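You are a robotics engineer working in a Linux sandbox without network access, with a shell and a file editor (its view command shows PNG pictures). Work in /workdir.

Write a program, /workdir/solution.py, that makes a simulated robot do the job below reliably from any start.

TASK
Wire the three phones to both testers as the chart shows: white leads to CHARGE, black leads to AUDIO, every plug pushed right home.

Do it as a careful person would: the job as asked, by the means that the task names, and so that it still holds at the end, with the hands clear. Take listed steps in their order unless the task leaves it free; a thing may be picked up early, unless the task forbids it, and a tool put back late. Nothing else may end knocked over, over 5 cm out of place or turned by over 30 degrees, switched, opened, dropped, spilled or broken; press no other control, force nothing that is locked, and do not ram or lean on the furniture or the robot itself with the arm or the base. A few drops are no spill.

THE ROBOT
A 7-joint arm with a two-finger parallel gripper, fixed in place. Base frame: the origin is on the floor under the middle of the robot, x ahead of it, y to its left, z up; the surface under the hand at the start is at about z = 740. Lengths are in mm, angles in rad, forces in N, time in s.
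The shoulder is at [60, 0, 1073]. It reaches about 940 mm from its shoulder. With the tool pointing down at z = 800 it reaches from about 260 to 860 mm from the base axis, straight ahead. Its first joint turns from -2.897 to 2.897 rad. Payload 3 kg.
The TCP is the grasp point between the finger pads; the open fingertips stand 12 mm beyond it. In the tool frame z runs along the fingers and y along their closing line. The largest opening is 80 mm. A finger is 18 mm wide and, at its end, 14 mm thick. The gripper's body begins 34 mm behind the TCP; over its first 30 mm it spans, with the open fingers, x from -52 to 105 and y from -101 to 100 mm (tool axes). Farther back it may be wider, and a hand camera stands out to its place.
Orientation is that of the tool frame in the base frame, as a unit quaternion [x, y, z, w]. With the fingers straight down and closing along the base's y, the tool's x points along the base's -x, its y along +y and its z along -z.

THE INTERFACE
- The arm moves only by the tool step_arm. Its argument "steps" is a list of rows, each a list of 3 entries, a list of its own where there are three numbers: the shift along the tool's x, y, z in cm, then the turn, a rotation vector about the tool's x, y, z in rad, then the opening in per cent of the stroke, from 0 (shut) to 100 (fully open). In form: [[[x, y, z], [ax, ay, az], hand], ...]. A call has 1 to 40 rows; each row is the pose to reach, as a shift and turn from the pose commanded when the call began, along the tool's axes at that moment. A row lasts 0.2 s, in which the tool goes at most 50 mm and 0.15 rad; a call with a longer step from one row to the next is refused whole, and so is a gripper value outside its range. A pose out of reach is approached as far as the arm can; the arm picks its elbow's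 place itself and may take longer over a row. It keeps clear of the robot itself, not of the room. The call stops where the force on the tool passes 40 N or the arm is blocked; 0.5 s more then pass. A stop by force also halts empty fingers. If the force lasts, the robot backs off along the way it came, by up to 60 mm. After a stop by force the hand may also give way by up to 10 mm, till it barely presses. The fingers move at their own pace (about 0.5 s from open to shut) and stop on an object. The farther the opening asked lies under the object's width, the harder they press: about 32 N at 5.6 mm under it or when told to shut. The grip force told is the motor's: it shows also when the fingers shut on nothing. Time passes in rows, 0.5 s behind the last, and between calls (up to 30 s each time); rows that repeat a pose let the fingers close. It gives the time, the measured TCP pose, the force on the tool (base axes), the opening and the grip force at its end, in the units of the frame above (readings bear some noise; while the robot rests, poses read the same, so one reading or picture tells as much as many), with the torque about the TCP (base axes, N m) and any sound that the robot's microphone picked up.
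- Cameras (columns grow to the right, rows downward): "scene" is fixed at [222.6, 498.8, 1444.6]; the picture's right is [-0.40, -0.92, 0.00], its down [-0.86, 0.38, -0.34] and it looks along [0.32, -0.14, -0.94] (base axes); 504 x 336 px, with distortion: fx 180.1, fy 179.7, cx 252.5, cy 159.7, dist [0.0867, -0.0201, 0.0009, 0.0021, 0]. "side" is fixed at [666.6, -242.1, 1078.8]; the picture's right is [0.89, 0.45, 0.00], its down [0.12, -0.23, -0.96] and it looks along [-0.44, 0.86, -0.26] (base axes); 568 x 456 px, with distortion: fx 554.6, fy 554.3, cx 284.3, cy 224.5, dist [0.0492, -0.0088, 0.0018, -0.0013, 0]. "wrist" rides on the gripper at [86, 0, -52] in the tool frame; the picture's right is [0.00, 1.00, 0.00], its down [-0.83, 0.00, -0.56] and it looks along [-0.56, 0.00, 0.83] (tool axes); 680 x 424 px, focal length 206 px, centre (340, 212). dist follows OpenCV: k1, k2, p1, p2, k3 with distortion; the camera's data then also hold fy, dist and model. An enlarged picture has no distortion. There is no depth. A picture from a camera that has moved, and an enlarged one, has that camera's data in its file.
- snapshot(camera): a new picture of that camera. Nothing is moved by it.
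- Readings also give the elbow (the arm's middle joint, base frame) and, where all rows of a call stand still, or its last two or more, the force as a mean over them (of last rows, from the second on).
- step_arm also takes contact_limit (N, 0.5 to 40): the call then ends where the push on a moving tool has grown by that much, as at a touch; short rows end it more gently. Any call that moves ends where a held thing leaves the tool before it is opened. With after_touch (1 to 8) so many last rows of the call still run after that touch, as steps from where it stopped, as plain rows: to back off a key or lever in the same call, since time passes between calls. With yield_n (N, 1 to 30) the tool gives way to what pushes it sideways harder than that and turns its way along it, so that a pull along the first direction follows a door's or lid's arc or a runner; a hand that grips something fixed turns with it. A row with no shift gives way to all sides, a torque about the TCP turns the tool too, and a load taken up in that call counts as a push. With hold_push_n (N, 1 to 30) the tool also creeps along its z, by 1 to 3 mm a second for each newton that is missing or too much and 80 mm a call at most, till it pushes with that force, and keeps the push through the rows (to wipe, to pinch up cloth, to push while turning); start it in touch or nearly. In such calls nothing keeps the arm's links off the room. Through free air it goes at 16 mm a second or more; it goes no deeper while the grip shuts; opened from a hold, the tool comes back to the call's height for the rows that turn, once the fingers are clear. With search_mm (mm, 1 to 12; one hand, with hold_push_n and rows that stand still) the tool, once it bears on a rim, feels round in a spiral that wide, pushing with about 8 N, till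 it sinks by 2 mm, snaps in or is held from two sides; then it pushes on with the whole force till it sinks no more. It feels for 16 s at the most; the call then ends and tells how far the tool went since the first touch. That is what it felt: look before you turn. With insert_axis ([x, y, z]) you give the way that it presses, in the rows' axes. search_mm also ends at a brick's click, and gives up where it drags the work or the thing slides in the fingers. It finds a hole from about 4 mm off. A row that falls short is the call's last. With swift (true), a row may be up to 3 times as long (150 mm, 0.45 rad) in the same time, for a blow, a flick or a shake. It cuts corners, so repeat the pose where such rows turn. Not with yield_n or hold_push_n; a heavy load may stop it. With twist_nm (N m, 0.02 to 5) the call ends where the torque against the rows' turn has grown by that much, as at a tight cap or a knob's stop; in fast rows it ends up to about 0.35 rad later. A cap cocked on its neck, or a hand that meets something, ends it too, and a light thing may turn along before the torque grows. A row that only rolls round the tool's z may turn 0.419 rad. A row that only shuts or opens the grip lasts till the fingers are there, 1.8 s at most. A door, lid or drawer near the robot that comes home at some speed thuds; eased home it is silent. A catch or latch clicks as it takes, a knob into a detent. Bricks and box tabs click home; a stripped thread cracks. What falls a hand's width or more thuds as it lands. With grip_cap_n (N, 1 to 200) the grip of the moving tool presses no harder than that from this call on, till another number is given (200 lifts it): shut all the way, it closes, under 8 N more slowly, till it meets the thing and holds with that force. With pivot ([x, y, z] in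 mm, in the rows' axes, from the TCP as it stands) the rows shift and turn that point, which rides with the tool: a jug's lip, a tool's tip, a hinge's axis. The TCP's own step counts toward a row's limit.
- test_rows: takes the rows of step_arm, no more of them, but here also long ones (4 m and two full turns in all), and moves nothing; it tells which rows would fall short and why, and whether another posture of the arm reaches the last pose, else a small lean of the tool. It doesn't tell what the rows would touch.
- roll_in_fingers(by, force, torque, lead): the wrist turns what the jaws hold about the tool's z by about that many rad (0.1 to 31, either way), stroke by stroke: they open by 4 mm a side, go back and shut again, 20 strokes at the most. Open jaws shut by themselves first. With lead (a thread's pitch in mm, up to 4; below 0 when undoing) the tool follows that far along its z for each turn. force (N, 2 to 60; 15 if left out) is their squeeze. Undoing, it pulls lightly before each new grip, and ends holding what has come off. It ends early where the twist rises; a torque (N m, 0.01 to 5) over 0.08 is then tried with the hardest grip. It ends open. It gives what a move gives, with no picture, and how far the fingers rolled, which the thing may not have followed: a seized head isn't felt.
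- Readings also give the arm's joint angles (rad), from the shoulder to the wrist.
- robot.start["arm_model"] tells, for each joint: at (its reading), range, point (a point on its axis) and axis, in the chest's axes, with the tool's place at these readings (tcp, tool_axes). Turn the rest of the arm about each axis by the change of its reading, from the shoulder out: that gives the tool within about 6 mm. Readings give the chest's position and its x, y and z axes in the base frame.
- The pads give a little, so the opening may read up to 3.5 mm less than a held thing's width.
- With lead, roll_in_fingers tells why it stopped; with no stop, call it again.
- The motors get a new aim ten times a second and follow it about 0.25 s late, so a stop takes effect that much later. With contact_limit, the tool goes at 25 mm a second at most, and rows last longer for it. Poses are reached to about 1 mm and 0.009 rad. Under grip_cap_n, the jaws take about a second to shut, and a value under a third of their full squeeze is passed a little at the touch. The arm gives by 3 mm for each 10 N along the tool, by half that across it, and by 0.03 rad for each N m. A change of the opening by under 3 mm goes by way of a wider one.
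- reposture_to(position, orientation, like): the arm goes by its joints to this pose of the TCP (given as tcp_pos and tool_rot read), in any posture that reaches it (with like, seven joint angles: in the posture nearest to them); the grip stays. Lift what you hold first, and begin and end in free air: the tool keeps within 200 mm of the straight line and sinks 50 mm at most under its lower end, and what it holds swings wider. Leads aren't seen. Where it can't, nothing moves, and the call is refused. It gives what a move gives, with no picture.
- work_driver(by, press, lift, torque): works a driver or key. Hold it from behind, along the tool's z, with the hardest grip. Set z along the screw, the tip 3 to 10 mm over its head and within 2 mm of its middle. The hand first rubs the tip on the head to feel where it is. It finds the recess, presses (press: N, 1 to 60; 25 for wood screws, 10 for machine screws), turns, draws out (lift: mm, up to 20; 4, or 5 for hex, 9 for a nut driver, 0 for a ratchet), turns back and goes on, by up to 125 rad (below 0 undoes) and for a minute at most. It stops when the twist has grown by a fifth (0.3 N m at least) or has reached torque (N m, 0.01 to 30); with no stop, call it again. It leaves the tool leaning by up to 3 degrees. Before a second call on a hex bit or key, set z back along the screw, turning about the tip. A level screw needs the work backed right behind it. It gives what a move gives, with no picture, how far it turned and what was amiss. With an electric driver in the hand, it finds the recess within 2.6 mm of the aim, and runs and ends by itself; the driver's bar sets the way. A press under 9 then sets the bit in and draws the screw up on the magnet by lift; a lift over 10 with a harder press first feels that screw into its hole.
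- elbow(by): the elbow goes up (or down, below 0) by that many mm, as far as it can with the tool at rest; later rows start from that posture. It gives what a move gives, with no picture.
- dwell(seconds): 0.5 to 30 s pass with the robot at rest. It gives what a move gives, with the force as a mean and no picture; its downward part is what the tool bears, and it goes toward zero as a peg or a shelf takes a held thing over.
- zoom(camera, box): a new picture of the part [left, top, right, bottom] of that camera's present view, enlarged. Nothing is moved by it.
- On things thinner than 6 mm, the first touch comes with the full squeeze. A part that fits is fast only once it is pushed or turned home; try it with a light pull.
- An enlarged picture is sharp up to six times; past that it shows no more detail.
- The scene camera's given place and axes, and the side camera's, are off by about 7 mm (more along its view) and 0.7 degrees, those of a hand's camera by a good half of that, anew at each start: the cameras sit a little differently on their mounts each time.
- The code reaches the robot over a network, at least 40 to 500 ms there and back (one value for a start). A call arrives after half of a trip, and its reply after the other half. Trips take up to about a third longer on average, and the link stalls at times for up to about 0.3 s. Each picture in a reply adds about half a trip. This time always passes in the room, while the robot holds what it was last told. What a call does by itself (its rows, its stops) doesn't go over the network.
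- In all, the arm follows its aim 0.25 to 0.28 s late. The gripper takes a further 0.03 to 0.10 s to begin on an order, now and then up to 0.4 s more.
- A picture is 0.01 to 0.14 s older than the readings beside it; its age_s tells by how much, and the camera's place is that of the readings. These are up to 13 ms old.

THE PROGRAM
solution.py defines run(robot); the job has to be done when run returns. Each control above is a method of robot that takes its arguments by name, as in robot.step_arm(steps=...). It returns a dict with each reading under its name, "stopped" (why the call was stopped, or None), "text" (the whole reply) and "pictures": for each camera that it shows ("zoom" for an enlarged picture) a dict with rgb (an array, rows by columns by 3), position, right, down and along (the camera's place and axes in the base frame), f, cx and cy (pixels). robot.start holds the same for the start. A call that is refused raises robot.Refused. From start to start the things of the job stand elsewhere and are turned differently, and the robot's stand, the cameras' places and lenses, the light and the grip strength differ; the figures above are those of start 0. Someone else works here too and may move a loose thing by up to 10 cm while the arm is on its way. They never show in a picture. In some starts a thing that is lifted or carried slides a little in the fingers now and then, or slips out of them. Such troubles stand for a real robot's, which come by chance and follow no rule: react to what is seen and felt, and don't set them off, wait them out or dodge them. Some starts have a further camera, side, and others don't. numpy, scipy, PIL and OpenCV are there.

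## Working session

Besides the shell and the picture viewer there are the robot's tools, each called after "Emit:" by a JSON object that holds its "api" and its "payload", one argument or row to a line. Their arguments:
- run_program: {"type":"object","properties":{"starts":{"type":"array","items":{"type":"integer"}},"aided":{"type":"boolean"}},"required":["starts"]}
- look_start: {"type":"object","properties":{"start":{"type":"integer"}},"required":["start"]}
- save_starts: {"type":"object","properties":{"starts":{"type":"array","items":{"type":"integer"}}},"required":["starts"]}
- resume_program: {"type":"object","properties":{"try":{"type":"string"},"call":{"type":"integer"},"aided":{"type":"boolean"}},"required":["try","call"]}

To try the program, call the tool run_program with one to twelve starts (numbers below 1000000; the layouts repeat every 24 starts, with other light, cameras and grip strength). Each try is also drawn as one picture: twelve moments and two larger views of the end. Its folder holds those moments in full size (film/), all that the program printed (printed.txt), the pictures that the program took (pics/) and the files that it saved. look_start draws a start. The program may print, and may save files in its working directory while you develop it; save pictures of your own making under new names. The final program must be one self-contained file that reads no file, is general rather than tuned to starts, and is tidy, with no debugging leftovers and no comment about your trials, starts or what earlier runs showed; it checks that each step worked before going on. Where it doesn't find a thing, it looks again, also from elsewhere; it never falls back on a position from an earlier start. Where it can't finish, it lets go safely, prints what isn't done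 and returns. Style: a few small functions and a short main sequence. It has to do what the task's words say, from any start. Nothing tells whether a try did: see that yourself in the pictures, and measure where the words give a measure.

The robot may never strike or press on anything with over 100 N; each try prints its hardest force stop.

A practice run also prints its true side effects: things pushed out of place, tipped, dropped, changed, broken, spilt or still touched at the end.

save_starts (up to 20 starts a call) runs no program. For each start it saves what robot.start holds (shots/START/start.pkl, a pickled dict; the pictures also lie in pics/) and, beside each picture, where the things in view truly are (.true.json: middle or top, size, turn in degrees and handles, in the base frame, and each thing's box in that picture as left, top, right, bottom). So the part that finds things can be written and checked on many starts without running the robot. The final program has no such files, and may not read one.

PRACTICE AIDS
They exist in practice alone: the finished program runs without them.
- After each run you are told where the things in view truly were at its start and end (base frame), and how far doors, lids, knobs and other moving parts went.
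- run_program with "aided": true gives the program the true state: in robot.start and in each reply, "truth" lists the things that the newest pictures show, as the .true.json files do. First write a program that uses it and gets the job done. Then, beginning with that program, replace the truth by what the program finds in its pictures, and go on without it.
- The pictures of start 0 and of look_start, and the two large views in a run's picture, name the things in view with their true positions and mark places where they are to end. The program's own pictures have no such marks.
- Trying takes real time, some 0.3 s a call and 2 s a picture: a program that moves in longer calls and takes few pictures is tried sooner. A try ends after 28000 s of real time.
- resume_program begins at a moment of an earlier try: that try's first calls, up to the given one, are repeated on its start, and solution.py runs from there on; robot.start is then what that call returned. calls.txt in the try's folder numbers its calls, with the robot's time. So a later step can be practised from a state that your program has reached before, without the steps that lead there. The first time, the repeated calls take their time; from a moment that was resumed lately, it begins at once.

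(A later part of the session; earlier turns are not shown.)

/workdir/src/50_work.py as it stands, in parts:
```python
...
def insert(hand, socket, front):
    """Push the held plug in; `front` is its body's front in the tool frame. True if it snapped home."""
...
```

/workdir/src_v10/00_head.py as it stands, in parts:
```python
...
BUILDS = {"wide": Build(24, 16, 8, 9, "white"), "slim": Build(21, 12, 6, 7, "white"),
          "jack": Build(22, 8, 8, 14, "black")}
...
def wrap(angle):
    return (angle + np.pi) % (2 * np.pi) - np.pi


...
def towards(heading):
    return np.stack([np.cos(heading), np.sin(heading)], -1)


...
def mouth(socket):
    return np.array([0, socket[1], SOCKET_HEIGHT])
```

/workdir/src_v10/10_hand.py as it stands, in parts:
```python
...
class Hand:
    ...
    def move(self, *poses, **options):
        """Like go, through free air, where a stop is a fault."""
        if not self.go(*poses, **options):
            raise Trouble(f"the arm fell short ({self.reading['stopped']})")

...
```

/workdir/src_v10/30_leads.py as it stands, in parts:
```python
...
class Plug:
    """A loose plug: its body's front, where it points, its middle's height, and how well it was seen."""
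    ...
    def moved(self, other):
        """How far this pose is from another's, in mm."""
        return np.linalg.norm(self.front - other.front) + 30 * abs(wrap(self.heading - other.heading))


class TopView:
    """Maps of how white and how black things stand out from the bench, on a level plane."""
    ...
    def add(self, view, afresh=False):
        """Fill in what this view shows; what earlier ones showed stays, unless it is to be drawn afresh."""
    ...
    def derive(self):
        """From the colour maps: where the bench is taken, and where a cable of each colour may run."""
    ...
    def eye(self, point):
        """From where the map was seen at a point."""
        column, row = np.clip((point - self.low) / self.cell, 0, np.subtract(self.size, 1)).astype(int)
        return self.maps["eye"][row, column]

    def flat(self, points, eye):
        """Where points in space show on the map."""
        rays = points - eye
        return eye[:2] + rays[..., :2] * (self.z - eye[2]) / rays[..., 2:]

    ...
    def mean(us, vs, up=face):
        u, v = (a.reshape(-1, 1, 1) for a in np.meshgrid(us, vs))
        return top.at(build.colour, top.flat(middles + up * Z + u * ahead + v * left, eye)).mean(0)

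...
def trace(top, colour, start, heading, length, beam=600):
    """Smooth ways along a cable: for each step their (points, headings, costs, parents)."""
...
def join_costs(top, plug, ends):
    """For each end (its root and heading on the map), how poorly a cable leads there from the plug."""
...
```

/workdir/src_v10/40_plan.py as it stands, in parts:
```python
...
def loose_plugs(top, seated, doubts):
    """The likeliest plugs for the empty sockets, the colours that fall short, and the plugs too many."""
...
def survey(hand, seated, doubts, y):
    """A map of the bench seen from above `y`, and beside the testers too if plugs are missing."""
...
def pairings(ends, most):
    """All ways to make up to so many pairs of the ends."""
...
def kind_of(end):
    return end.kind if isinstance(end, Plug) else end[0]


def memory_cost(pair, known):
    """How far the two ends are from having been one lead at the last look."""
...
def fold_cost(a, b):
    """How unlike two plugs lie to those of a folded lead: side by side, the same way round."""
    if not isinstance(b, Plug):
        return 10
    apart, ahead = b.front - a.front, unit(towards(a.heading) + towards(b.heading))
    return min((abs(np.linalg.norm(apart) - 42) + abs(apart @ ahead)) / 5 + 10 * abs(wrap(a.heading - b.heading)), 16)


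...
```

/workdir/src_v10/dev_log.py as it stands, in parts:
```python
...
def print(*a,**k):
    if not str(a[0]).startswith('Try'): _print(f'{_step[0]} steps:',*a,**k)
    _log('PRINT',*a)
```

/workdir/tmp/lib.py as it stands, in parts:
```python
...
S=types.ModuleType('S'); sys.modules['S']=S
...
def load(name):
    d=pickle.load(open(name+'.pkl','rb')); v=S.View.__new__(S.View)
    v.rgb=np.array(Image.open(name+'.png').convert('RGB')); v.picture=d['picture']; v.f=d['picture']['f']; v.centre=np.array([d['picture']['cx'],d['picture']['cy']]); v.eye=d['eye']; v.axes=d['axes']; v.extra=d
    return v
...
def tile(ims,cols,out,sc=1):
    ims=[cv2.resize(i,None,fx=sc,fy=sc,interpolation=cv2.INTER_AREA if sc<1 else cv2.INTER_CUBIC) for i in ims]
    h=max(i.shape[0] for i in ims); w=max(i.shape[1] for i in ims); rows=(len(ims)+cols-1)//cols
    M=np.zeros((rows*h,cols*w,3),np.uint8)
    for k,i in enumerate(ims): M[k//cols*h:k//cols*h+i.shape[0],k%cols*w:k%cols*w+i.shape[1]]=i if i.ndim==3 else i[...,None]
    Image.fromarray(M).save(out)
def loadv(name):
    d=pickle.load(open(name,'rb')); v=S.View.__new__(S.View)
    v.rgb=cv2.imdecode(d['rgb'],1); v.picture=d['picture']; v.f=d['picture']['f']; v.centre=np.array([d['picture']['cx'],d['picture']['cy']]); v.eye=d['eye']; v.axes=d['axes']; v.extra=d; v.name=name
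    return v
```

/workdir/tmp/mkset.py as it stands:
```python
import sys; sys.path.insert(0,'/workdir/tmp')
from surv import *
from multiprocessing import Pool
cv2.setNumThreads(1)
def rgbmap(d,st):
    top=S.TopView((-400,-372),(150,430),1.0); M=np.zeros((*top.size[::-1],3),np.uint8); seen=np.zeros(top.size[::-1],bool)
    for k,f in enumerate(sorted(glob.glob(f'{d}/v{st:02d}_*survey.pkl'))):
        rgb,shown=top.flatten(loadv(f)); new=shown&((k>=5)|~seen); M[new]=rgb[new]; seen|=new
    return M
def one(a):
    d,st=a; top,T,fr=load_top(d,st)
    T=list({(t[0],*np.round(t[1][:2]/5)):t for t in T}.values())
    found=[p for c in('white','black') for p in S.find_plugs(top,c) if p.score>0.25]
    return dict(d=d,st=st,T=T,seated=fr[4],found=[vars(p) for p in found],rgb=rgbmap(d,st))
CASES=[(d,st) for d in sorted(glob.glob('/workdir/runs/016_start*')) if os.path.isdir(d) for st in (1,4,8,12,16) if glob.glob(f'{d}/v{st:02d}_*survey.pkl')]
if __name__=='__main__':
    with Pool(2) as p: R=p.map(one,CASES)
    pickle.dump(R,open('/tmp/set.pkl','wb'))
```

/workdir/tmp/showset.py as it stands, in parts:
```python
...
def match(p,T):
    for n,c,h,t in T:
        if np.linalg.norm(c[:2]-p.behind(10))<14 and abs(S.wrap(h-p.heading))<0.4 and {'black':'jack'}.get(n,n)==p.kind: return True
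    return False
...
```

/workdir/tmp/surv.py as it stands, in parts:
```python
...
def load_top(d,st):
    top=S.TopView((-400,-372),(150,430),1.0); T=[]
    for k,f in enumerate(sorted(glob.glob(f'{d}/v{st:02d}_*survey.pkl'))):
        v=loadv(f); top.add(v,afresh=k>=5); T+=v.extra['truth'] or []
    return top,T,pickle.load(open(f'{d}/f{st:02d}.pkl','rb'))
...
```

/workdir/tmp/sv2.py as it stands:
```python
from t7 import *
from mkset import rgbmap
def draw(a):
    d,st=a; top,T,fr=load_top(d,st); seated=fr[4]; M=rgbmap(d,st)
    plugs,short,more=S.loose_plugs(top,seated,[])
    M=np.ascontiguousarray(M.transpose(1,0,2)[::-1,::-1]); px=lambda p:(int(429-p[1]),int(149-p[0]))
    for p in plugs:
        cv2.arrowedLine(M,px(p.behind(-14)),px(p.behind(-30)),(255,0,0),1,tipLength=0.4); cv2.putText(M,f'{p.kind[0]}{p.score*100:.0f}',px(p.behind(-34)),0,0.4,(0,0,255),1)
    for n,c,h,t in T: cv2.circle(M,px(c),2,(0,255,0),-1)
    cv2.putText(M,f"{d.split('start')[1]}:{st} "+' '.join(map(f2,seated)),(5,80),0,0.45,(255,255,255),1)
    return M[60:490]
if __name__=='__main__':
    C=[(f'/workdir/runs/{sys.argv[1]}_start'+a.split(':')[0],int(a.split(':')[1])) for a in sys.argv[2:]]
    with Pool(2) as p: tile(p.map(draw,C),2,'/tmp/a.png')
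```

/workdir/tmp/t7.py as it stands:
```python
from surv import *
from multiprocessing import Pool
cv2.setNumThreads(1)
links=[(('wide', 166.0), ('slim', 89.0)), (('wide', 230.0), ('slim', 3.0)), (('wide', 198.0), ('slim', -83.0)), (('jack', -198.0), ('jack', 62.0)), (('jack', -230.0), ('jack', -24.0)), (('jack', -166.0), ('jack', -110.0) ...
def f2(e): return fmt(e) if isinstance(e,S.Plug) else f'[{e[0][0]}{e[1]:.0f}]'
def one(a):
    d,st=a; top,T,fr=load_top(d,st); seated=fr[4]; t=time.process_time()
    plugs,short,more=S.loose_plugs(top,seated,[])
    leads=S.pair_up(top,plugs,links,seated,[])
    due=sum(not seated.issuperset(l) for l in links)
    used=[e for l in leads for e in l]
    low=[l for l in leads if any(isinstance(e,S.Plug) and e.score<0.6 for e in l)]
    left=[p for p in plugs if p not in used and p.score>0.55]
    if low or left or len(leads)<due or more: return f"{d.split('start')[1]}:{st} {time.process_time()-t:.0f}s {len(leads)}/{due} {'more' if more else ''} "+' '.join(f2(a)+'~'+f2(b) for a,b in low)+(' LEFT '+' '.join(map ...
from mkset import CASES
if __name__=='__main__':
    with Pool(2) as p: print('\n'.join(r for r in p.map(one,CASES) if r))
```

```bash
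cd /workdir/tmp; python sv2.py 028 243:3 243:5 243:6 243:7 243:8 243:14
```

```text
(no output)
```

View /tmp/a.png

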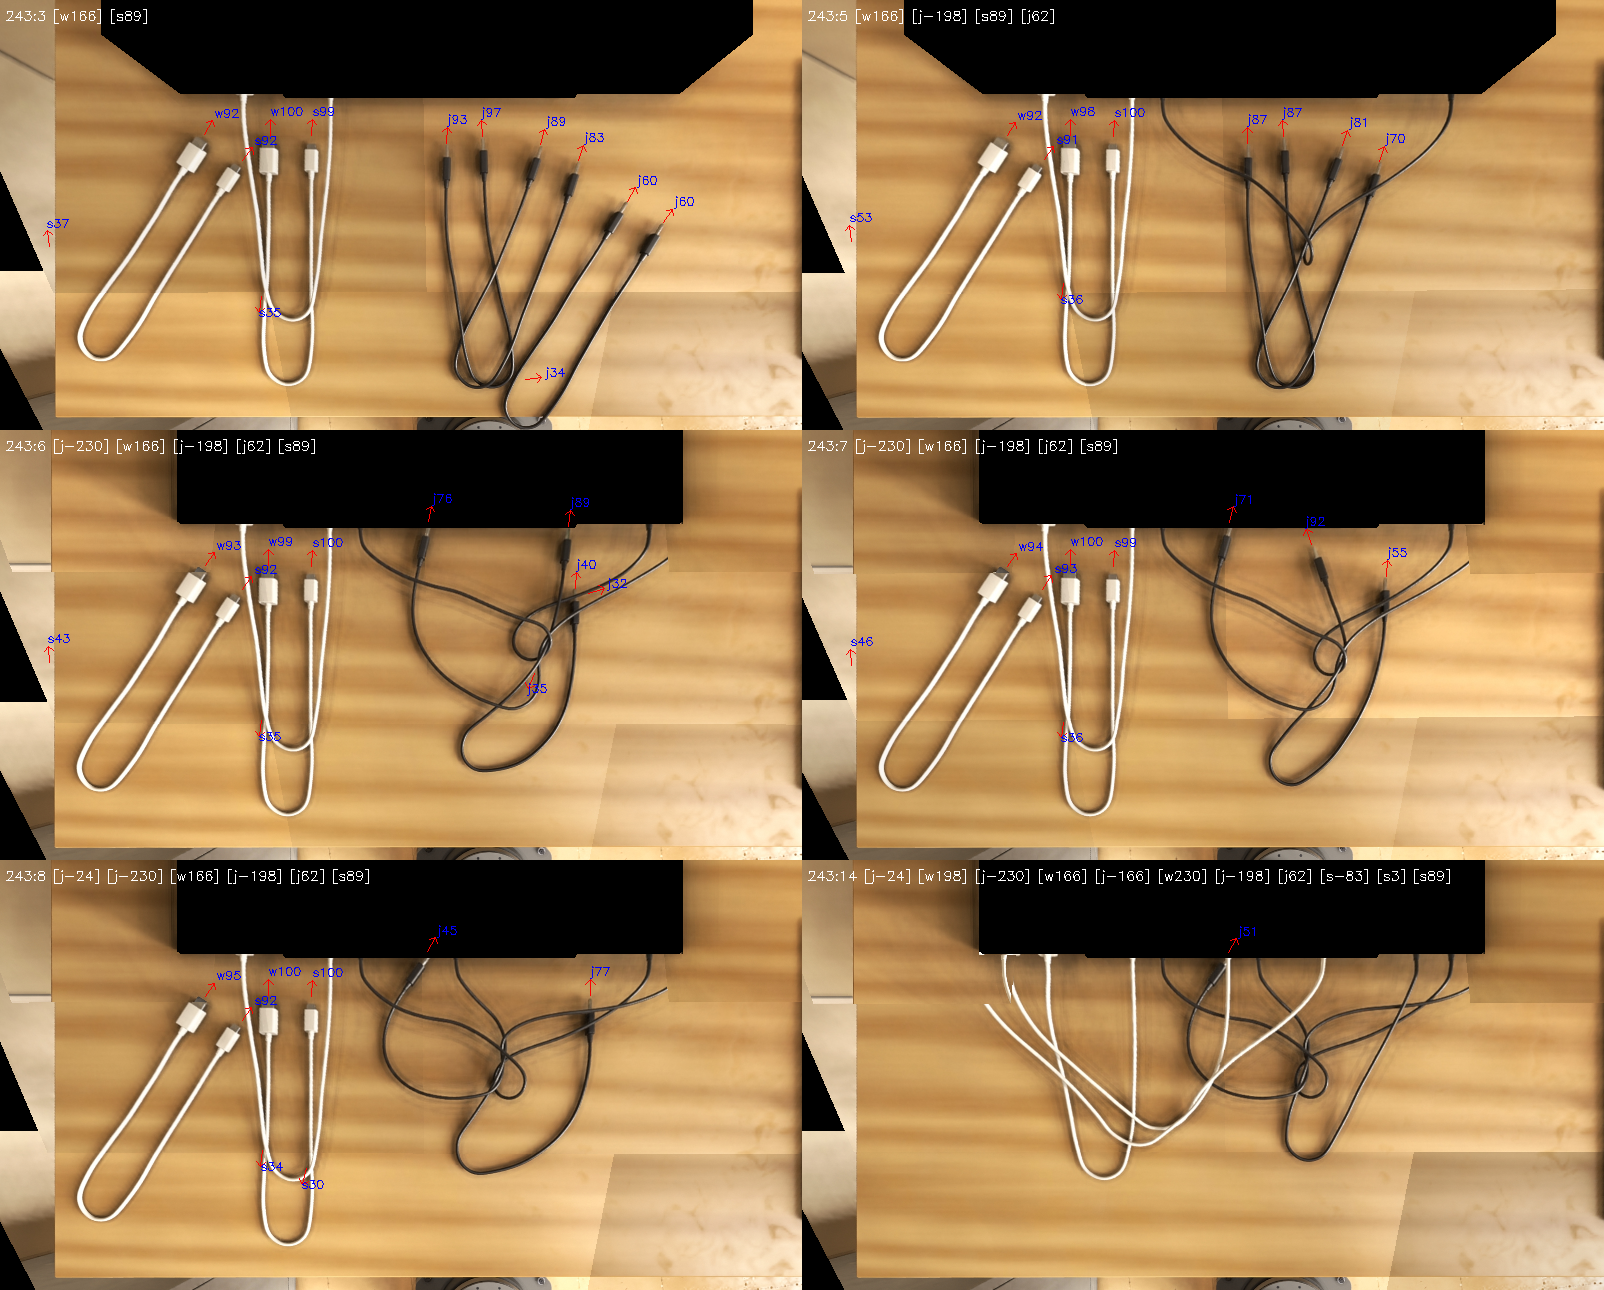

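```bash
cd /workdir/tmp; cat surv.py mkset.py; ls; ls ../runs | awk -F_ '{print $1}' | uniq -c | tr '\n' ' '; nproc; df -h /workdir | tail -1
```

```text
import sys; sys.path.insert(0,'/workdir/tmp')
from cases import *
def fmt(e): return f'{e.kind[0]}({e.front[0]:.0f},{e.front[1]:.0f},{np.degrees(e.heading):.0f}|{e.score*100:.0f})'
def load_top(d,st):
    top=S.TopView((-400,-372),(150,430),1.0); T=[]
    for k,f in enumerate(sorted(glob.glob(f'{d}/v{st:02d}_*survey.pkl'))):
        v=loadv(f); top.add(v,afresh=k>=5); T+=v.extra['truth'] or []
    return top,T,pickle.load(open(f'{d}/f{st:02d}.pkl','rb'))
if __name__=='__main__':
  for d in sorted(glob.glob('/workdir/runs/'+sys.argv[1])):
    for st in range(1,40,int(sys.argv[2])):
        if not glob.glob(f'{d}/v{st:02d}_*survey.pkl'): continue
        top,T,fr=load_top(d,st); seated=fr[4]
        found=[p for c in('white','black') for p in S.find_plugs(top,c) if p.score>0.3]
        out=[]
        for kind in S.BUILDS:
            due=sum(s[0]==kind and s not in seated for s in S.SOCKETS); L=[p for p in found if p.kind==kind]
            low=[p for p in L[:due] if p.score<0.7]
            if low or len(L)!=due: out.append(f'{kind} due {due}: '+' '.join(map(fmt,low))+(' MISSING' if len(L)<due else '')+(' extra '+' '.join(map(fmt,L[due:])) if L[due:] else ''))
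        if out: print(d.split('start')[1],st,'; '.join(out))
import sys; sys.path.insert(0,'/workdir/tmp')
from surv import *
from multiprocessing import Pool
cv2.setNumThreads(1)
def rgbmap(d,st):
    top=S.TopView((-400,-372),(150,430),1.0); M=np.zeros((*top.size[::-1],3),np.uint8); seen=np.zeros(top.size[::-1],bool)
    for k,f in enumerate(sorted(glob.glob(f'{d}/v{st:02d}_*survey.pkl'))):
        rgb,shown=top.flatten(loadv(f)); new=shown&((k>=5)|~seen); M[new]=rgb[new]; seen|=new
    return M
def one(a):
    d,st=a; top,T,fr=load_top(d,st)
    T=list({(t[0],*np.round(t[1][:2]/5)):t for t in T}.values())
    found=[p for c in('white','black') for p in S.find_plugs(top,c) if p.score>0.25]
    return dict(d=d,st=st,T=T,seated=fr[4],found=[vars(p) for p in found],rgb=rgbmap(d,st))
CASES=[(d,st) for d in sorted(glob.glob('/workdir/runs/016_start*')) if os.path.isdir(d) for st in (1,4,8,12,16) if glob.glob(f'{d}/v{st:02d}_*survey.pkl')]
if __name__=='__main__':
    with Pool(2) as p: R=p.map(one,CASES)
    pickle.dump(R,open('/tmp/set.pkl','wb'))
a.png
around.py
b.png
ba.py
blk.py
card.py
cases.py
ch.py
ch2.py
coarse.py
crop.py
cross.py
det.py
e1.py
e2.py
e3.py
e4.py
e7.py
e8.py
e9.py
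ed.py
exact.py
fin.py
fit1.py
fm.py
fm2.py
fol.pkl
fol.py
fol2.pkl
fol2.py
grips.py
gv.py
hv.py
ih.pkl
ih0.py
ih1.py
ih2.py
ins.py
ins2.py
js.py
lay.py
lib.py
m.py
mg.py
miss.py
mk14.py
mkresume.py
mkset.py
mont.py
mos.py
near.py
o.png
pair.py
pl.py
rh.py
rows.pkl
scene0.png
scene1.png
seat.py
show.py
showset.py
smoke.py
st.py
steps.py
surv.py
sv.py
sv2.py
t1.py
t10.py
t11.py
t12.py
t13.py
t14.py
t2.py
t3.py
t4.py
t5.py
t6.py
t7.py
t8.py
t9.py
tr.py
wrist0.png
wrist1.png
x2.npy
      1 004       1 005       1 006       1 007       1 008       1 009       4 010      12 011      12 012       4 013       4 014       1 015      12 016       4 017      12 018      12 019       1 020      12 021      12 022      12 023      12 024       2 025       4 026      12 027      12 028 2
/dev/vda        252G  6.0G   76G   8% /
```

```bash
cd /workdir/tmp; cat cases.py | head -30; cat > pc.py <<'E'
from t7 import *
import re
def parse(s):
    m=re.match(r'(\w)\((-?\d+),(-?\d+),(-?\d+)\|(\d+)\)',s); K={'w':'wide','s':'slim','j':'jack'}
    if m: return S.Plug(K[m[1]],np.array([float(m[2]),float(m[3])]),np.radians(float(m[4])),3.5,int(m[5])/100)
    m=re.match(r'\[(\w)(-?\d+)\]',s); return (K[m[1]],float(m[2]))
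def history(d):
    """known leads before each step"""
    known=[]; out={}; st=0; move=None
    for l in open(d+'/log.txt'):
        if l.startswith('====='): st=int(l.split()[2]); out[st]=list(known)
        elif l.startswith('** leads'): known+= [tuple(x.split('~')) for x in l.split()[3:]]
        elif l.startswith('** move'): move=l.split()[2],l.split()[4]
        elif l.startswith('** pushed True') and move: known=[tuple(move[1] if e==move[0] else e for e in k) for k in known]
    return {k:[tuple(map(parse,x)) for x in v] for k,v in out.items()}
def on_map(top,end):
    if isinstance(end,S.Plug): return end.root,end.heading
    root=S.mouth(end)-(S.BUILDS[end[0]].length+S.BOOT)*S.X
    return top.flat(root,top.eye(root[:2])),0.0
if __name__=='__main__':
  for a in sys.argv[2:]:
    n,st=a.split(':'); st=int(st); d=f'/workdir/runs/{sys.argv[1]}_start{n}'
    top,T,fr=load_top(d,st); seated=fr[4]; known=history(d)[st]
    plugs,short,more=S.loose_plugs(top,seated,[]); print(a)
    for kinds in ({'jack'},):
        due=[l for l in links if l[0][0] in kinds and not seated.issuperset(l)]
        ends=[p for p in plugs if p.kind in kinds]+[s for l in due for s in l if s in seated]
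        for k,a in enumerate(ends):
            mates=[b for b in ends[k+1:] if {S.kind_of(a),S.kind_of(b)}==kinds]
            if mates and isinstance(a,S.Plug):
                for b,c in zip(mates,S.join_costs(top,a,[on_map(top,b) for b in mates])):
                    doubt=sum(25*max(0.75-e.score,0) for e in (a,b) if isinstance(e,S.Plug))
                    print(f2(a),f2(b),f'trace {c:.0f} mem {S.memory_cost((a,b),known):.0f} fold {S.fold_cost(a,b):.0f} doubt {doubt:.0f}')
E
python pc.py 028 243:6 243:7 243:8
```

```text
import sys; sys.path.insert(0,'/workdir/tmp')
from lib import *
from near import case, rig
OFF={'wide':11.5,'slim':11,'black':8}
def truth_near(T,p):
    if not T: return None
    n,c,hd,tilt=min(T,key=lambda t:np.linalg.norm(t[1][:2]-p))
    if np.linalg.norm(c[:2]-p)>25: return None
    return ({'black':'jack'}.get(n,n),c[:2]+OFF[n]*S.towards(hd),hd,c[2],tilt)
def all_cases(pat='016_start*'):
    out=[]
    for d in sorted(glob.glob('/workdir/runs/'+pat)):
        for f in sorted(glob.glob(d+'/f*.pkl')):
            if not os.path.basename(f)[1:3].isdigit(): continue
            st=int(os.path.basename(f)[1:3]); c=case(d,st)
            if not c or len(c[1])!=2: continue
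            plug,views,blk=c
            T=(views[0].extra['truth'] or [])+(views[1].extra['truth'] or [])
            out.append((f'{d.split("/")[-1]}:{st}',plug,views,truth_near(T,plug.behind(10))))
    return out
if __name__=='__main__':
    C=all_cases(); print(len(C),sum(c[3] is not None for c in C))
    ims=[]
    for name,plug,views,t in C:
        if t and t[0]=='wide' and len(ims)<48 and int(name.split(':')[1])%2==0:
            for v in views:
                a,l=np.r_[S.towards(t[2]),0],np.r_[S.towards(t[2]+np.pi/2),0]
                im=v.sample(S.sheet(np.r_[t[1],t[3]],-l,-a,np.arange(-17,17,0.25),np.arange(-15,40,0.25)))
                for u in (0,24): cv2.line(im,(0,60+u*4),(12,60+u*4),(255,0,0),1)
                for w in (-8,8): cv2.line(im,(68+w*4,200),(68+w*4,219),(255,0,0),1)
243:6
j(-21,-138,-6|89) j(-17,4,-13|76) trace 39 mem 31 fold 16 doubt 0
j(-21,-138,-6|89) j(-84,-146,-2|40) trace 93 mem 18 fold 16 doubt 9
j(-21,-138,-6|89) j(-142,-110,159|35) trace 79 mem 31 fold 16 doubt 10
j(-21,-138,-6|89) j(-79,-146,-73|32) trace 71 mem 24 fold 16 doubt 11
j(-21,-138,-6|89) [j-230] trace 141 mem 16 fold 10 doubt 0
j(-17,4,-13|76) j(-84,-146,-2|40) trace 62 mem 18 fold 16 doubt 9
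j(-17,4,-13|76) j(-142,-110,159|35) trace 59 mem 31 fold 16 doubt 10
j(-17,4,-13|76) j(-79,-146,-73|32) trace 65 mem 25 fold 16 doubt 11
j(-17,4,-13|76) [j-230] trace 74 mem 16 fold 10 doubt 0
j(-84,-146,-2|40) j(-142,-110,159|35) trace 68 mem 18 fold 16 doubt 19
j(-84,-146,-2|40) j(-79,-146,-73|32) trace 60 mem 18 fold 16 doubt 20
j(-84,-146,-2|40) [j-230] trace 101 mem 16 fold 10 doubt 9
j(-142,-110,159|35) j(-79,-146,-73|32) trace 168 mem 25 fold 16 doubt 21
j(-142,-110,159|35) [j-230] trace 207 mem 16 fold 10 doubt 10
j(-79,-146,-73|32) [j-230] trace 122 mem 16 fold 10 doubt 11
243:7
j(-38,-86,19|92) j(-17,5,-15|71) trace 76 mem 28 fold 16 doubt 1
j(-38,-86,19|92) j(-72,-155,-2|55) trace 118 mem 20 fold 16 doubt 5
j(-38,-86,19|92) [j-230] trace 138 mem 16 fold 10 doubt 0
j(-17,5,-15|71) j(-72,-155,-2|55) trace 56 mem 22 fold 16 doubt 6
j(-17,5,-15|71) [j-230] trace 69 mem 16 fold 10 doubt 1
j(-72,-155,-2|55) [j-230] trace 124 mem 14 fold 10 doubt 5
243:8
j(-60,-161,0|77) j(-14,9,-32|45) trace 69 mem 26 fold 16 doubt 8
```

```bash
cd /workdir/tmp; cat > pt.py <<'E'
from pc import *
from mkset import rgbmap
def best_way(top,plug,root,heading,beam=600):
    steps=S.trace(top,S.BUILDS[plug.kind].colour,plug.root,plug.heading+np.pi,S.CABLE_LENGTH+70,beam)
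    best=(1e9,)
    for n,(points,headings,costs,_) in enumerate(steps):
        if n*5>S.CABLE_LENGTH-90:
            c=costs+(np.linalg.norm(points-root,axis=1)-3).clip(0)/2+5*abs(S.wrap(headings-heading))+((n*5-S.CABLE_LENGTH)/25)**2
            if c.min()<best[0]: best=(c.min(),n,c.argmin())
    c,n,i=best; way=[]
    for p,h,co,par in steps[:n+1][::-1]: way.insert(0,(*p[i],co[i])); i=par[i]
    return c,np.array(way)
if __name__=='__main__':
    n,st=sys.argv[2].split(':'); st=int(st); d=f'/workdir/runs/{sys.argv[1]}_start{n}'
    top,T,fr=load_top(d,st); M0=rgbmap(d,st); ims=[]
    plugs,short,more=S.loose_plugs(top,fr[4],[])
    for pr in sys.argv[3:]:
        a,b=[(lambda e: min(plugs,key=lambda p:p.moved(e)) if isinstance(e,S.Plug) else e)(parse(x)) for x in pr.split('~')]
        for beam in (600,3000):
            c,way=best_way(top,a,*on_map(top,b),beam)
            M=M0 if beam==600 else np.repeat(np.uint8(top.maps[S.BUILDS[a.kind].colour+' way']*80)[...,None],3,2)
            M=cv2.resize(np.ascontiguousarray(M.transpose(1,0,2)[::-1,::-1]),None,fx=2,fy=2); px=lambda p:(int(2*(429.5-p[1])),int(2*(149.5-p[0])))
            for k,p in enumerate(way):
                cv2.circle(M,px(p),2,(255,0,0),-1)
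                if k%10==0: cv2.putText(M,f'{p[2]:.0f}',px(p+[0,-4,0]),0,0.4,(0,0,255),1)
            M=M[200:920,620:1480].copy(); cv2.putText(M,f'{pr} {c:.0f} n{len(way)}',(5,20),0,0.5,(0,255,0),1); ims.append(M)
    tile(ims,2,'/tmp/a.png')
E
python pt.py 028 243:6 'j(-21,-138,-6|89)~j(-84,-146,-2|40)' 'j(-17,4,-13|76)~[j-230]'
```

```text
(no output)
```

View /tmp/a.png

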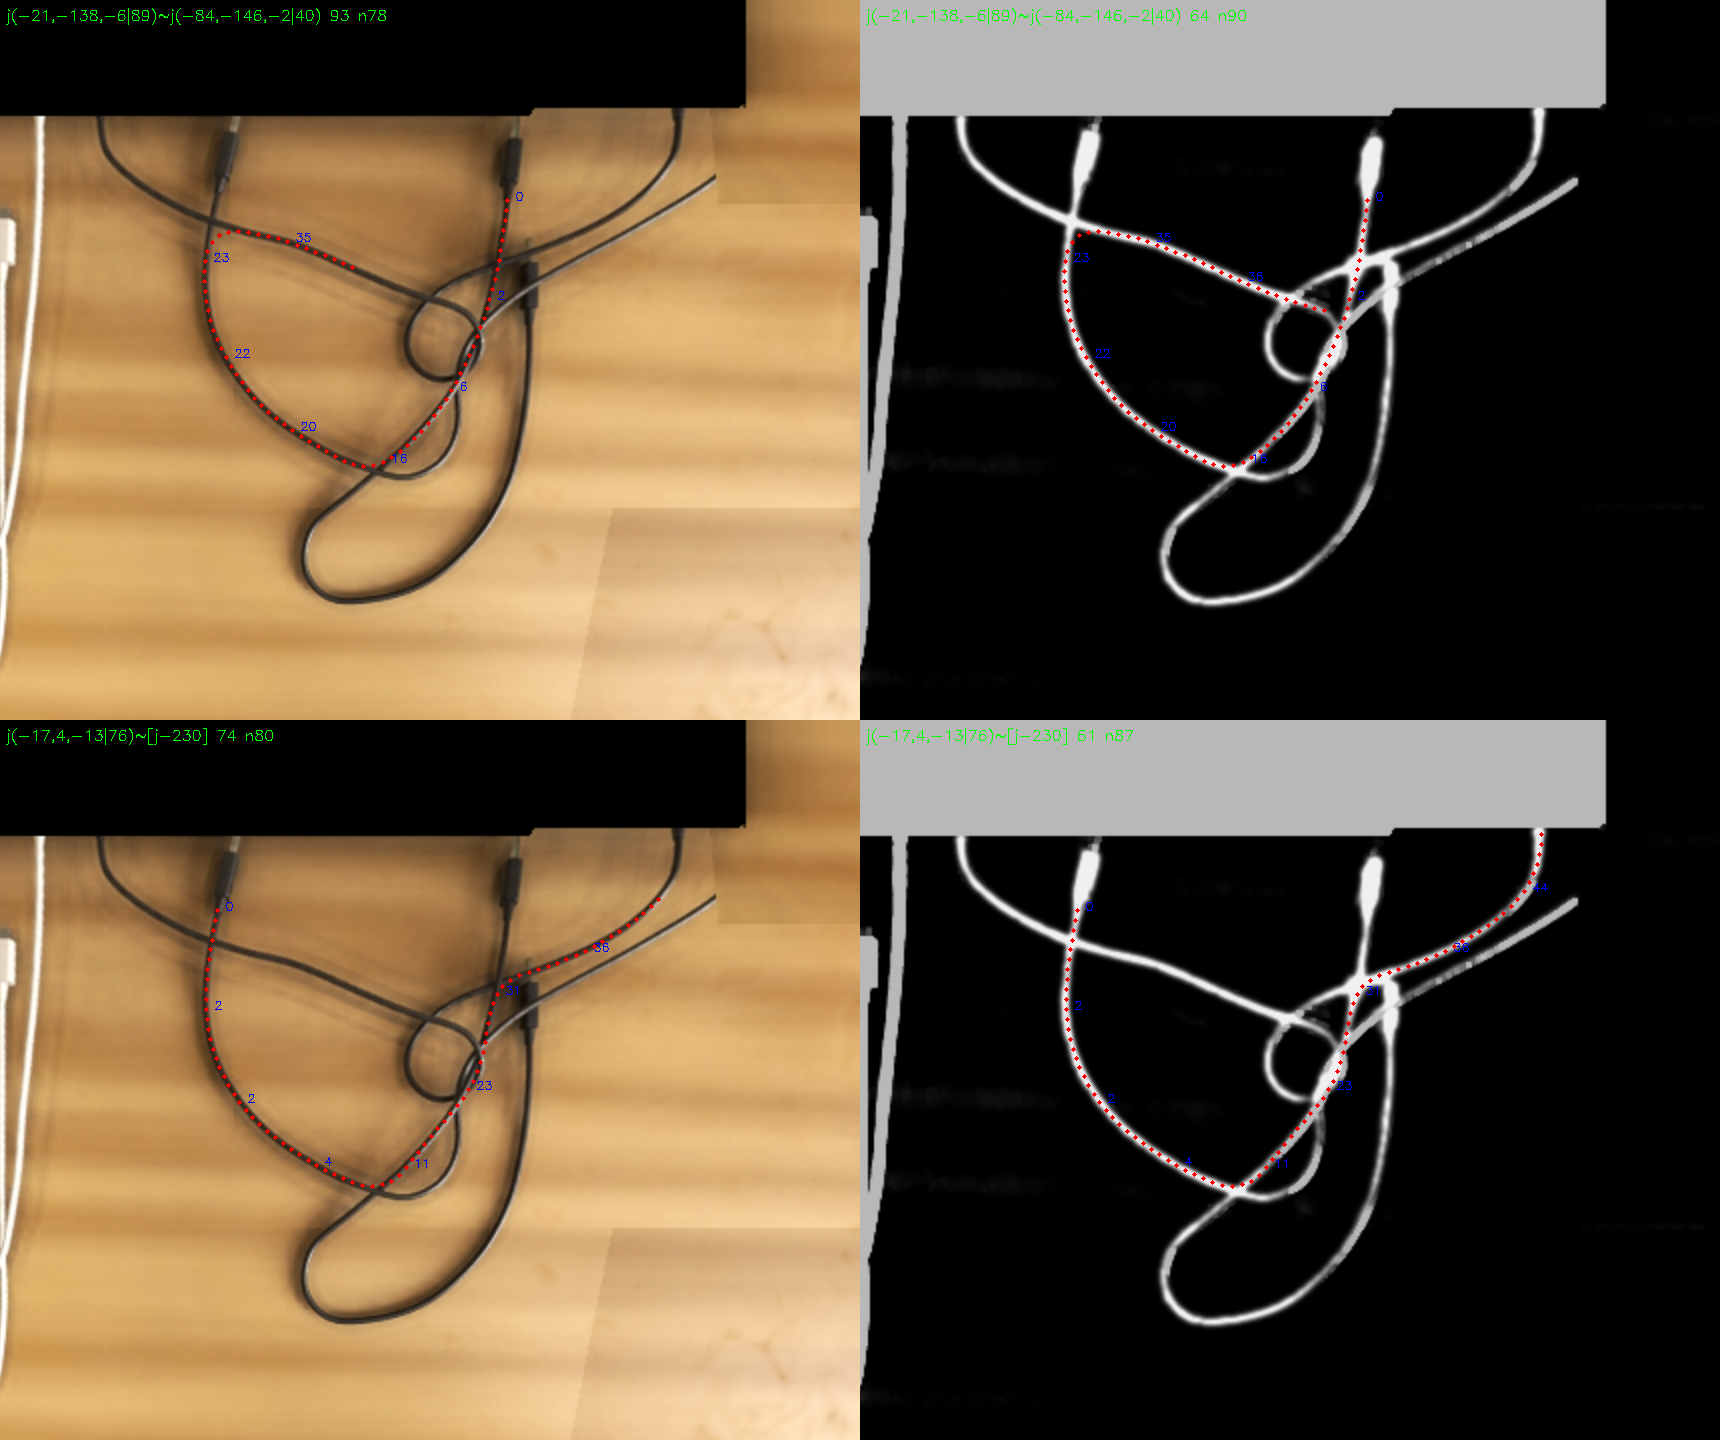

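```bash
cd /workdir/tmp; cat > t15.py <<'E'
from pt import *
d='/workdir/runs/028_start243'; top,T,fr=load_top(d,6)
plugs,short,more=S.loose_plugs(top,fr[4],[])
a=min(plugs,key=lambda p:p.moved(parse('j(-21,-138,-6|89)')))
b=min(plugs,key=lambda p:p.moved(parse('j(-84,-146,-2|40)'))); print(b.root)
steps=S.trace(top,'black',a.root,a.heading+np.pi,500)
for n,(p,h,c,par) in enumerate(steps):
    if n%3==0: print(n,len(p),np.round(p[0]),round(np.degrees(S.wrap(h[0]))),round(c[0],1),round(c[-1],1))
E
python t15.py
```

```text
[-113.48 -145.24]
0 15 [ -51. -133.] 167 0.0 0.0
3 135 [ -66. -133.] 174 1.2 15.6
6 600 [ -80. -129.] 170 1.2 20.8
9 600 [ -95. -127.] 170 1.4 14.8
12 600 [-110. -124.] 165 3.9 14.7
15 600 [-124. -118.] 159 4.6 17.5
18 600 [-137. -111.] 148 4.8 18.4
21 600 [-150. -104.] 149 6.7 19.2
24 600 [-163.  -95.] 145 8.8 20.2
27 600 [-173.  -84.] 129 12.1 24.0
30 600 [-183.  -73.] 128 13.3 25.2
33 600 [-192.  -61.] 128 15.3 26.4
36 600 [-202.  -50.] 130 17.6 28.2
39 600 [-212.  -38.] 130 18.3 28.6
42 600 [-160.  -19.] 53 20.4 28.9
45 600 [-150.   -7.] 46 21.2 30.7
48 600 [-138.    1.] 32 21.5 33.4
51 600 [-125.    9.] 28 21.7 34.5
54 600 [-111.   14.] 16 22.0 35.7
57 600 [-96.  16.] 3 22.1 37.4
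60 600 [-81.  16.] -7 22.4 38.0
63 600 [-66.  14.] -16 23.4 38.1
66 600 [-51.  11.] -13 24.1 37.2
69 600 [-37.   8.] -13 24.2 37.5
72 600 [-22.   4.] -15 24.2 38.5
75 600 [-8.  0.] -17 26.1 37.4
78 600 [ 7. -4.] -18 28.2 34.6
81 600 [21. -9.] -20 30.3 34.5
84 600 [ 35. -14.] -22 32.4 35.5
87 600 [ 49. -20.] -24 34.5 36.6
90 600 [ 62. -26.] -25 36.6 38.0
93 600 [ 76. -33.] -27 38.7 39.9
96 600 [ 89. -40.] -29 40.8 41.7
99 600 [102. -48.] -30 42.9 43.7
```

```bash
cd /workdir/tmp; cat lib.py | head -30; cat > pset.py <<'E'
from pc import *
import zlib
def moves(d):
    out={}
    for l in open(d+'/log.txt'):
        if l.startswith('====='): st=int(l.split()[2])
        elif l.startswith('** move'): out[st]=parse(l.split()[2]),parse(l.split()[4])
    return out
def build(a):
    d,st,mv,known=a
    fs=sorted(glob.glob(f'{d}/v{st:02d}_*survey.pkl')); seated=pickle.load(open(f'{d}/f{st:02d}.pkl','rb'))[4]
    top=S.TopView((-400,-372),(150,430),1.0); plain=None
    import copy
    for k,f in enumerate(fs):
        v=loadv(f)
        if k==5: plain=copy.deepcopy(top)
        if k==0: eye=v.eye
        top.add(v,afresh=k>=5)
        if k>=5: plain.add(v)
    plugs,_,_=S.loose_plugs(top,seated,[])
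    pk=lambda t:t and {k:np.uint8(np.round(t.maps[k]*255)) for k in('white','black','seen')}
    r=dict(name=f"{d.split('/')[-1].replace('_start',' ')}:{st}",top=pk(top),plain=pk(plain),eye=eye,eyes=np.int16(np.round(top.maps['eye'])),plugs=[vars(p) for p in plugs],seated=seated,
        known=[tuple(vars(e) if isinstance(e,S.Plug) else e for e in k) for k in known],move=(vars(mv[0]),mv[1]))
    return zlib.compress(pickle.dumps(r),1)
if __name__=='__main__':
    C=[]
    for d in sorted(glob.glob('/workdir/runs/02[1-8]_start*')):
        if not os.path.exists(d+'/log.txt'): continue
        H=history(d)
        for st,mv in moves(d).items():
            seated=pickle.load(open(f'{d}/f{st:02d}.pkl','rb'))[4]
            link=next(l for l in links if mv[1] in l)
            if seated.intersection(link) and sum(s[0]==mv[1][0] and s not in seated for s in S.SOCKETS)>=2: C.append((d,st,mv,H[st]))
    print(len(C),sum(c[2][1][0]=='jack' for c in C))
    def go(i): return build(C[i])
    with Pool(2) as p: R=p.map(go,range(len(C)))
    pickle.dump(R,open('/tmp/pset.pkl','wb'))
E
time python pset.py; ls -la /tmp/pset.pkl; grep -h '\*\* links' ../runs/02*/log.txt | sort | uniq -c
```

```text
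import sys,pickle,glob,os,numpy as np,cv2,time
from PIL import Image
sys.path.insert(0,'/workdir')
import types
S=types.ModuleType('S'); sys.modules['S']=S
for f in sorted(glob.glob('/workdir/'+os.environ.get('SRC','src')+'/[0-9]*.py')): exec(compile(open(f).read(),f,'exec'),S.__dict__)
np.set_printoptions(precision=2, suppress=True, linewidth=170)
def load(name):
    d=pickle.load(open(name+'.pkl','rb')); v=S.View.__new__(S.View)
    v.rgb=np.array(Image.open(name+'.png').convert('RGB')); v.picture=d['picture']; v.f=d['picture']['f']; v.centre=np.array([d['picture']['cx'],d['picture']['cy']]); v.eye=d['eye']; v.axes=d['axes']; v.extra=d
    return v
def gathered():
    out={}
    for d in sorted(glob.glob('/workdir/runs/01[123]_start*')):
        if os.path.exists(d+'/s_r4.pkl'): out[int(d.split('start')[1])]=d
    return dict(sorted(out.items()))
def up(im): return np.ascontiguousarray(im[::-1,::-1])
def tile(ims,cols,out,sc=1):
    ims=[cv2.resize(i,None,fx=sc,fy=sc,interpolation=cv2.INTER_AREA if sc<1 else cv2.INTER_CUBIC) for i in ims]
    h=max(i.shape[0] for i in ims); w=max(i.shape[1] for i in ims); rows=(len(ims)+cols-1)//cols
    M=np.zeros((rows*h,cols*w,3),np.uint8)
    for k,i in enumerate(ims): M[k//cols*h:k//cols*h+i.shape[0],k%cols*w:k%cols*w+i.shape[1]]=i if i.ndim==3 else i[...,None]
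    Image.fromarray(M).save(out)
def loadv(name):
    d=pickle.load(open(name,'rb')); v=S.View.__new__(S.View)
    v.rgb=cv2.imdecode(d['rgb'],1); v.picture=d['picture']; v.f=d['picture']['f']; v.centre=np.array([d['picture']['cx'],d['picture']['cy']]); v.eye=d['eye']; v.axes=d['axes']; v.extra=d; v.name=name
    return v
396 189
-rw-r--r-- 1 agent agent 35098039 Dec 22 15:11 /tmp/pset.pkl
     77 ** links [(166.0, 89.0), (230.0, 3.0), (198.0, -83.0), (-198.0, 62.0), (-230.0, -24.0), (-166.0, -110.0)]
real	1m46.020s
user	3m22.609s
sys	0m2.199s
```

```bash
cd /workdir/tmp; cat > pev.py <<'E'
from pc import *
import zlib, itertools
from scipy.spatial import cKDTree
RAW=pickle.load(open('/tmp/pset.pkl','rb'))
FIX={'028 243:6':'j(-17,4,-13|76)','028 243:7':'j(-17,4,-13|76)'}
def get(i):
    r=pickle.loads(zlib.decompress(RAW[i])); P=lambda e:S.Plug(**e) if isinstance(e,dict) else e
    r['plugs']=[P(p) for p in r['plugs']]; r['known']=[tuple(map(P,k)) for k in r['known']]
    sock=r['move'][1]; r['begun']=next(s for l in links if sock in l for s in l if s!=sock)
    r['kinds']={'jack'} if sock[0]=='jack' else {'wide','slim'}
    want=parse(FIX[r['name']]) if r['name'] in FIX else P(r['move'][0])
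    r['due']=[l for l in links if l[0][0] in r['kinds'] and not r['seated'].issuperset(l)]
    r['ends']=[p for p in r['plugs'] if p.kind in r['kinds']]+[s for l in r['due'] for s in l if s in r['seated']]
    c=[(p.moved(want),k) for k,p in enumerate(r['ends']) if isinstance(p,S.Plug) and p.kind==sock[0]]
    r['true']=min(c)[1] if c and min(c)[0]<12 and want.score>0.5 else None
    return r
def mk(r,which):
    t=S.TopView((-400,-372),(150,430),1.0)
    for k,v in (r[which] or r['top']).items(): t.maps[k]=np.float32(v)/255
    t.maps['eye']=r['eyes'].astype(np.float32)
    if which=='plain': t.maps['eye'][:]=r['eye']
    return t.derive()
def pairs(r): return [(i,j) for i,j in itertools.combinations(range(len(r['ends'])),2) if isinstance(r['ends'][i],S.Plug) and {S.kind_of(r['ends'][i]),S.kind_of(r['ends'][j])}==r['kinds']]
def old(r,which='top'):
    top=mk(r,which); out={}
    for i,g in itertools.groupby(pairs(r),lambda p:p[0]):
        g=list(g); out.update(zip(g,S.join_costs(top,r['ends'][i],[on_map(top,r['ends'][j]) for _,j in g])))
    return out
def meta(r):
    E=r['ends']
    return dict(name=r['name'],n=len(E),due=len(r['due']),true=r['true'],sock=E.index(r['begun']),ends=[f2(e) for e in E],
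      terms={(i,j):(S.memory_cost((E[i],E[j]),r['known']),S.fold_cost(E[i],E[j]),sum(25*max(0.75-e.score,0) for e in(E[i],E[j]) if isinstance(e,S.Plug))) for i,j in pairs(r)})
def run(fn,tag,step=1):
    global _f
    def _f(i):
        r=get(i)
        if r['true'] is None: return None
        t=time.process_time(); c=fn(r); return meta(r),c,time.process_time()-t
    with Pool(2) as p: R=[x for x in p.map(_g,[i for i in range(len(RAW)) if i%step==0 or b'243' in zlib.decompress(RAW[i])[:80]],4) if x]
    pickle.dump(R,open(f'/tmp/pe_{tag}.pkl','wb')); return R
def _g(i): return _f(i)
def margin(m,c,total):
    costs={p:total(c[p],*m['terms'][p]) for p in c}; best={}
    for pr in S.pairings(list(range(m['n'])),m['due']):
        v=sum(costs.get(p,np.inf) for p in pr); mate=next((a for a,b in pr if b==m['sock']),None)
        best[mate]=min(best.get(mate,np.inf),v)
    return min([v for k,v in best.items() if k not in(m['true'],None)]+[1e3])-best[m['true']]
now=lambda t,mem,fold,doubt:min(0.6*t,22)+min(mem,20)+fold+doubt-52
only=lambda t,mem,fold,doubt:min(t,80)+doubt-100
def report(tag,show=8):
    R=pickle.load(open(f'/tmp/pe_{tag}.pkl','rb'))
    tc=np.array([c[m['true'],m['sock']] for m,c,_ in R])
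    print(tag,len(R),'time',np.round(np.mean([t for *_,t in R]),2),'true cost pct',np.percentile(tc,[25,50,75,90,97]).round())
    for nm,f in(('now',now),('only',only)):
        g=np.array([margin(m,c,f) for m,c,_ in R])
        print('  ',nm,'<=0',(g<=0).sum(),'<4',(g<4).sum(),'<8',(g<8).sum(),'<16',(g<16).sum(),'|',', '.join(f"{R[k][0]['name']} {g[k]:.0f}" for k in g.argsort()[:show]))
if __name__=='__main__':
    run(old,'old'); report('old',14)
E
time python pev.py
```

```text
multiprocessing.pool.RemoteTraceback: 
"""
Traceback (most recent call last):
  File "/workdir/tmp/pev.py", line 41, in _g
    def _g(i): return _f(i)
                      ~~^^^
  File "/workdir/tmp/pev.py", line 38, in _f
    t=time.process_time(); c=fn(r); return meta(r),c,time.process_time()-t
                                           ~~~~^^^
  File "/workdir/tmp/pev.py", line 31, in meta
    return dict(name=r['name'],n=len(E),due=len(r['due']),true=r['true'],sock=E.index(r['begun']),ends=[f2(e) for e in E],
                                                                              ~~~~~~~^^^^^^^^^^^^
ValueError: ('slim', 3.0) is not in list
"""

The above exception was the direct cause of the following exception:

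Traceback (most recent call last):
  File "/workdir/tmp/pev.py", line 58, in <module>
    run(old,'old'); report('old',14)
    ~~~^^^^^^^^^^^
  File "/workdir/tmp/pev.py", line 39, in run
    with Pool(2) as p: R=[x for x in p.map(_g,[i for i in range(len(RAW)) if i%step==0 or b'243' in zlib.decompress(RAW[i])[:80]],4) if x]
                                     ~~~~~^^^^^^^^^^^^^^^^^^^^^^^^^^^^^^^^^^^^^^^^^^^^^^^^^^^^^^^^^^^^^^^^^^^^^^^^^^^^^^^^^^^^^^^^^^
ValueError: ('slim', 3.0) is not in list

real	1m35.933s
user	3m6.851s
sys	0m1.364s
```

```bash
cd /workdir/tmp; sed -i "s/and want.score>0.5 else None/and want.score>0.5 and r['begun'] in r['ends'] else None/" pev.py; cat > pe2.py <<'E'
from pev import *
import pev
def states(top,colour,root,heading,length,beam,keep):
    st=S.trace(top,colour,root,heading+np.pi,length,beam)
    return np.vstack([np.c_[p,h,c,0*c+n*5][:keep] for n,(p,h,c,_) in enumerate(st)])
def both(r,which='plain',length=330,beam=600,keep=600,sl=25,sp=1.5,sh=0.15,top=None):
    top=top or mk(r,which); colour='black' if r['kinds']=={'jack'} else 'white'
    W=[states(top,colour,*on_map(top,e),length,beam,keep) for e in r['ends']]
    W=[w[w[:,4]>430-length-40] for w in W]
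    out={}; trees={}
    for i,j in pairs(r):
        a,b=W[i],W[j]; b=b[b[:,4]%15==0]
        if i not in trees: trees[i]=cKDTree(np.c_[a[:,:2]/sp,S.towards(a[:,2])/sh,a[:,4]/sl,np.sqrt(a[:,3].clip(0))])
        dist,_=trees[i].query(np.c_[b[:,:2]/sp,-S.towards(b[:,2])/sh,(430-b[:,4])/sl,0*b[:,0]],distance_upper_bound=10)
        out[i,j]=min((dist**2+b[:,3]).min(),150)
    return out
if __name__=='__main__':
    run(old,'old'); report('old',14)
    run(both,'both'); report('both',14)
E
time python pe2.py
```

```text
old 383 time 0.46 true cost pct [  9.  18.  41.  67. 104.]
   now <=0 5 <4 12 <8 23 <16 58 | 021 36:18 -2, 028 243:7 -1, 022 106:19 -1, 022 106:23 -0, 021 31:13 0, 028 243:6 0, 024 175:23 1, 023 127:12 1, 022 106:21 1, 024 175:26 2, 022 106:13 3, 021 55:12 4, 024 175:17 4, 024 187:9 4
   only <=0 54 <4 74 <8 87 <16 141 | 024 175:18 -57, 021 36:18 -55, 021 31:13 -54, 024 187:35 -49, 022 106:19 -49, 024 175:24 -49, 021 55:12 -43, 022 106:20 -36, 022 106:10 -34, 024 175:9 -33, 024 175:22 -27, 024 166:6 -26, 028 243:6 -26, 022 106:18 -25
both 383 time 0.76 true cost pct [ 9. 16. 33. 57. 66.]
   now <=0 3 <4 15 <8 26 <16 60 | 028 243:7 -1, 022 106:19 -0, 021 31:13 0, 028 243:6 0, 024 175:18 1, 024 175:23 1, 024 187:35 1, 022 106:15 1, 022 106:21 2, 024 175:17 2, 023 127:12 2, 024 175:26 2, 022 106:13 3, 024 187:37 3
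   only <=0 43 <4 70 <8 99 <16 166 | 024 187:35 -69, 021 31:13 -65, 022 106:20 -42, 022 106:19 -38, 024 175:13 -26, 022 106:18 -25, 024 175:12 -23, 022 106:15 -21, 024 187:37 -20, 021 55:2 -18, 024 175:20 -17, 024 175:19 -16, 024 175:18 -16, 024 165:5 -16
real	3m59.524s
user	7m50.567s
sys	0m2.568s
```

```bash
cd /workdir/tmp; cat > pv.py <<'E'
from pe2 import *
def halves(top,colour,ea,eb,length=330,sl=25,sp=1.5,sh=0.15):
    T=[S.trace(top,colour,root,h+np.pi,length) for root,h in(ea,eb)]
    a,b=[np.vstack([np.c_[p,h,c,0*c+n*5,np.arange(len(c))] for n,(p,h,c,_) in enumerate(st)]) for st in T]
    dist,ix=cKDTree(np.c_[a[:,:2]/sp,S.towards(a[:,2])/sh,a[:,4]/sl,np.sqrt(a[:,3].clip(0))]).query(np.c_[b[:,:2]/sp,-S.towards(b[:,2])/sh,(430-b[:,4])/sl,0*b[:,0]],distance_upper_bound=14)
    k=(dist**2+b[:,3]).argmin(); out=[]
    if not np.isfinite(dist[k]): return [],999
    for st,s in zip(T,(a[ix[k]],b[k])):
        i=int(s[5]); way=[]
        for p,h,co,par in st[:int(s[4]/5)+1][::-1]: way.insert(0,(*p[i],co[i])); i=par[i]
        out.append(np.array(way))
    return out,dist[k]**2+b[k,3]
NAMES={pickle.loads(zlib.decompress(x))['name']:i for i,x in enumerate(RAW)}
def draw(name):
    r=get(NAMES[name]); top=mk(r,'plain'); colour='black' if r['kinds']=={'jack'} else 'white'
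    W,c=halves(top,colour,on_map(top,r['ends'][r['true']]),on_map(top,r['begun']))
    M=np.repeat(np.uint8(top.maps[colour+' way']*80)[...,None],3,2); s=1.25
    M=cv2.resize(np.ascontiguousarray(M.transpose(1,0,2)[::-1,::-1]),None,fx=s,fy=s); px=lambda p:(int(s*(429.5-p[1])),int(s*(149.5-p[0])))
    for way,col in zip(W,((255,0,0),(0,160,255))):
        for k,p in enumerate(way):
            cv2.circle(M,px(p),1,col,-1)
            if k%10==0 and k: cv2.putText(M,f'{p[2]:.0f}',px(p+[0,-4,0]),0,0.4,col,1)
    x0=int(s*(340 if colour=='black' else 120)); M=M[int(s*120):int(s*450),x0:x0+530].copy(); cv2.putText(M,f"{name} {f2(r['begun'])} c{c:.0f} L{sum(len(w)-1 for w in W)*5}",(5,20),0,0.5,(0,100,0),2); return M
if __name__=='__main__':
    with Pool(2) as p: tile(p.map(draw,sys.argv[1:]),3,'/tmp/a.png')
E
python - <<'E'
import pickle
R=pickle.load(open('/tmp/pe_both.pkl','rb'))
print(', '.join(f"{m['name']} {m['ends'][m['sock']]} {c[m['true'],m['sock']]:.0f}" for m,c,t in R if c[m['true'],m['sock']]>35 and m['name'][:3]>='026'))
E
```

```text
026 163:6 [j-110] 61, 026 187:8 [j62] 38, 027 202:10 [j-110] 49, 027 212:8 [j-110] 46, 027 212:9 [j-110] 45, 027 214:8 [j-110] 37, 027 223:2 [j-230] 36, 028 240:13 [j-110] 41, 028 242:4 [j-24] 47, 028 242:12 [j-110] 54, 028 243:4 [j-198] 63, 028 243:6 [j-230] 57, 028 243:7 [j-230] 58, 028 245:10 [j-110] 51, 028 249:2 [j-24] 60, 028 253:8 [j-110] 67, 028 257:2 [j-166] 57, 028 257:4 [j-198] 79
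```

```bash
cd /workdir/tmp; python pv.py '026 163:6' '027 202:10' '027 212:8' '028 242:4' '028 243:4' '028 243:6' '028 249:2' '028 253:8' '028 257:4'
```

```text
(no output)
```

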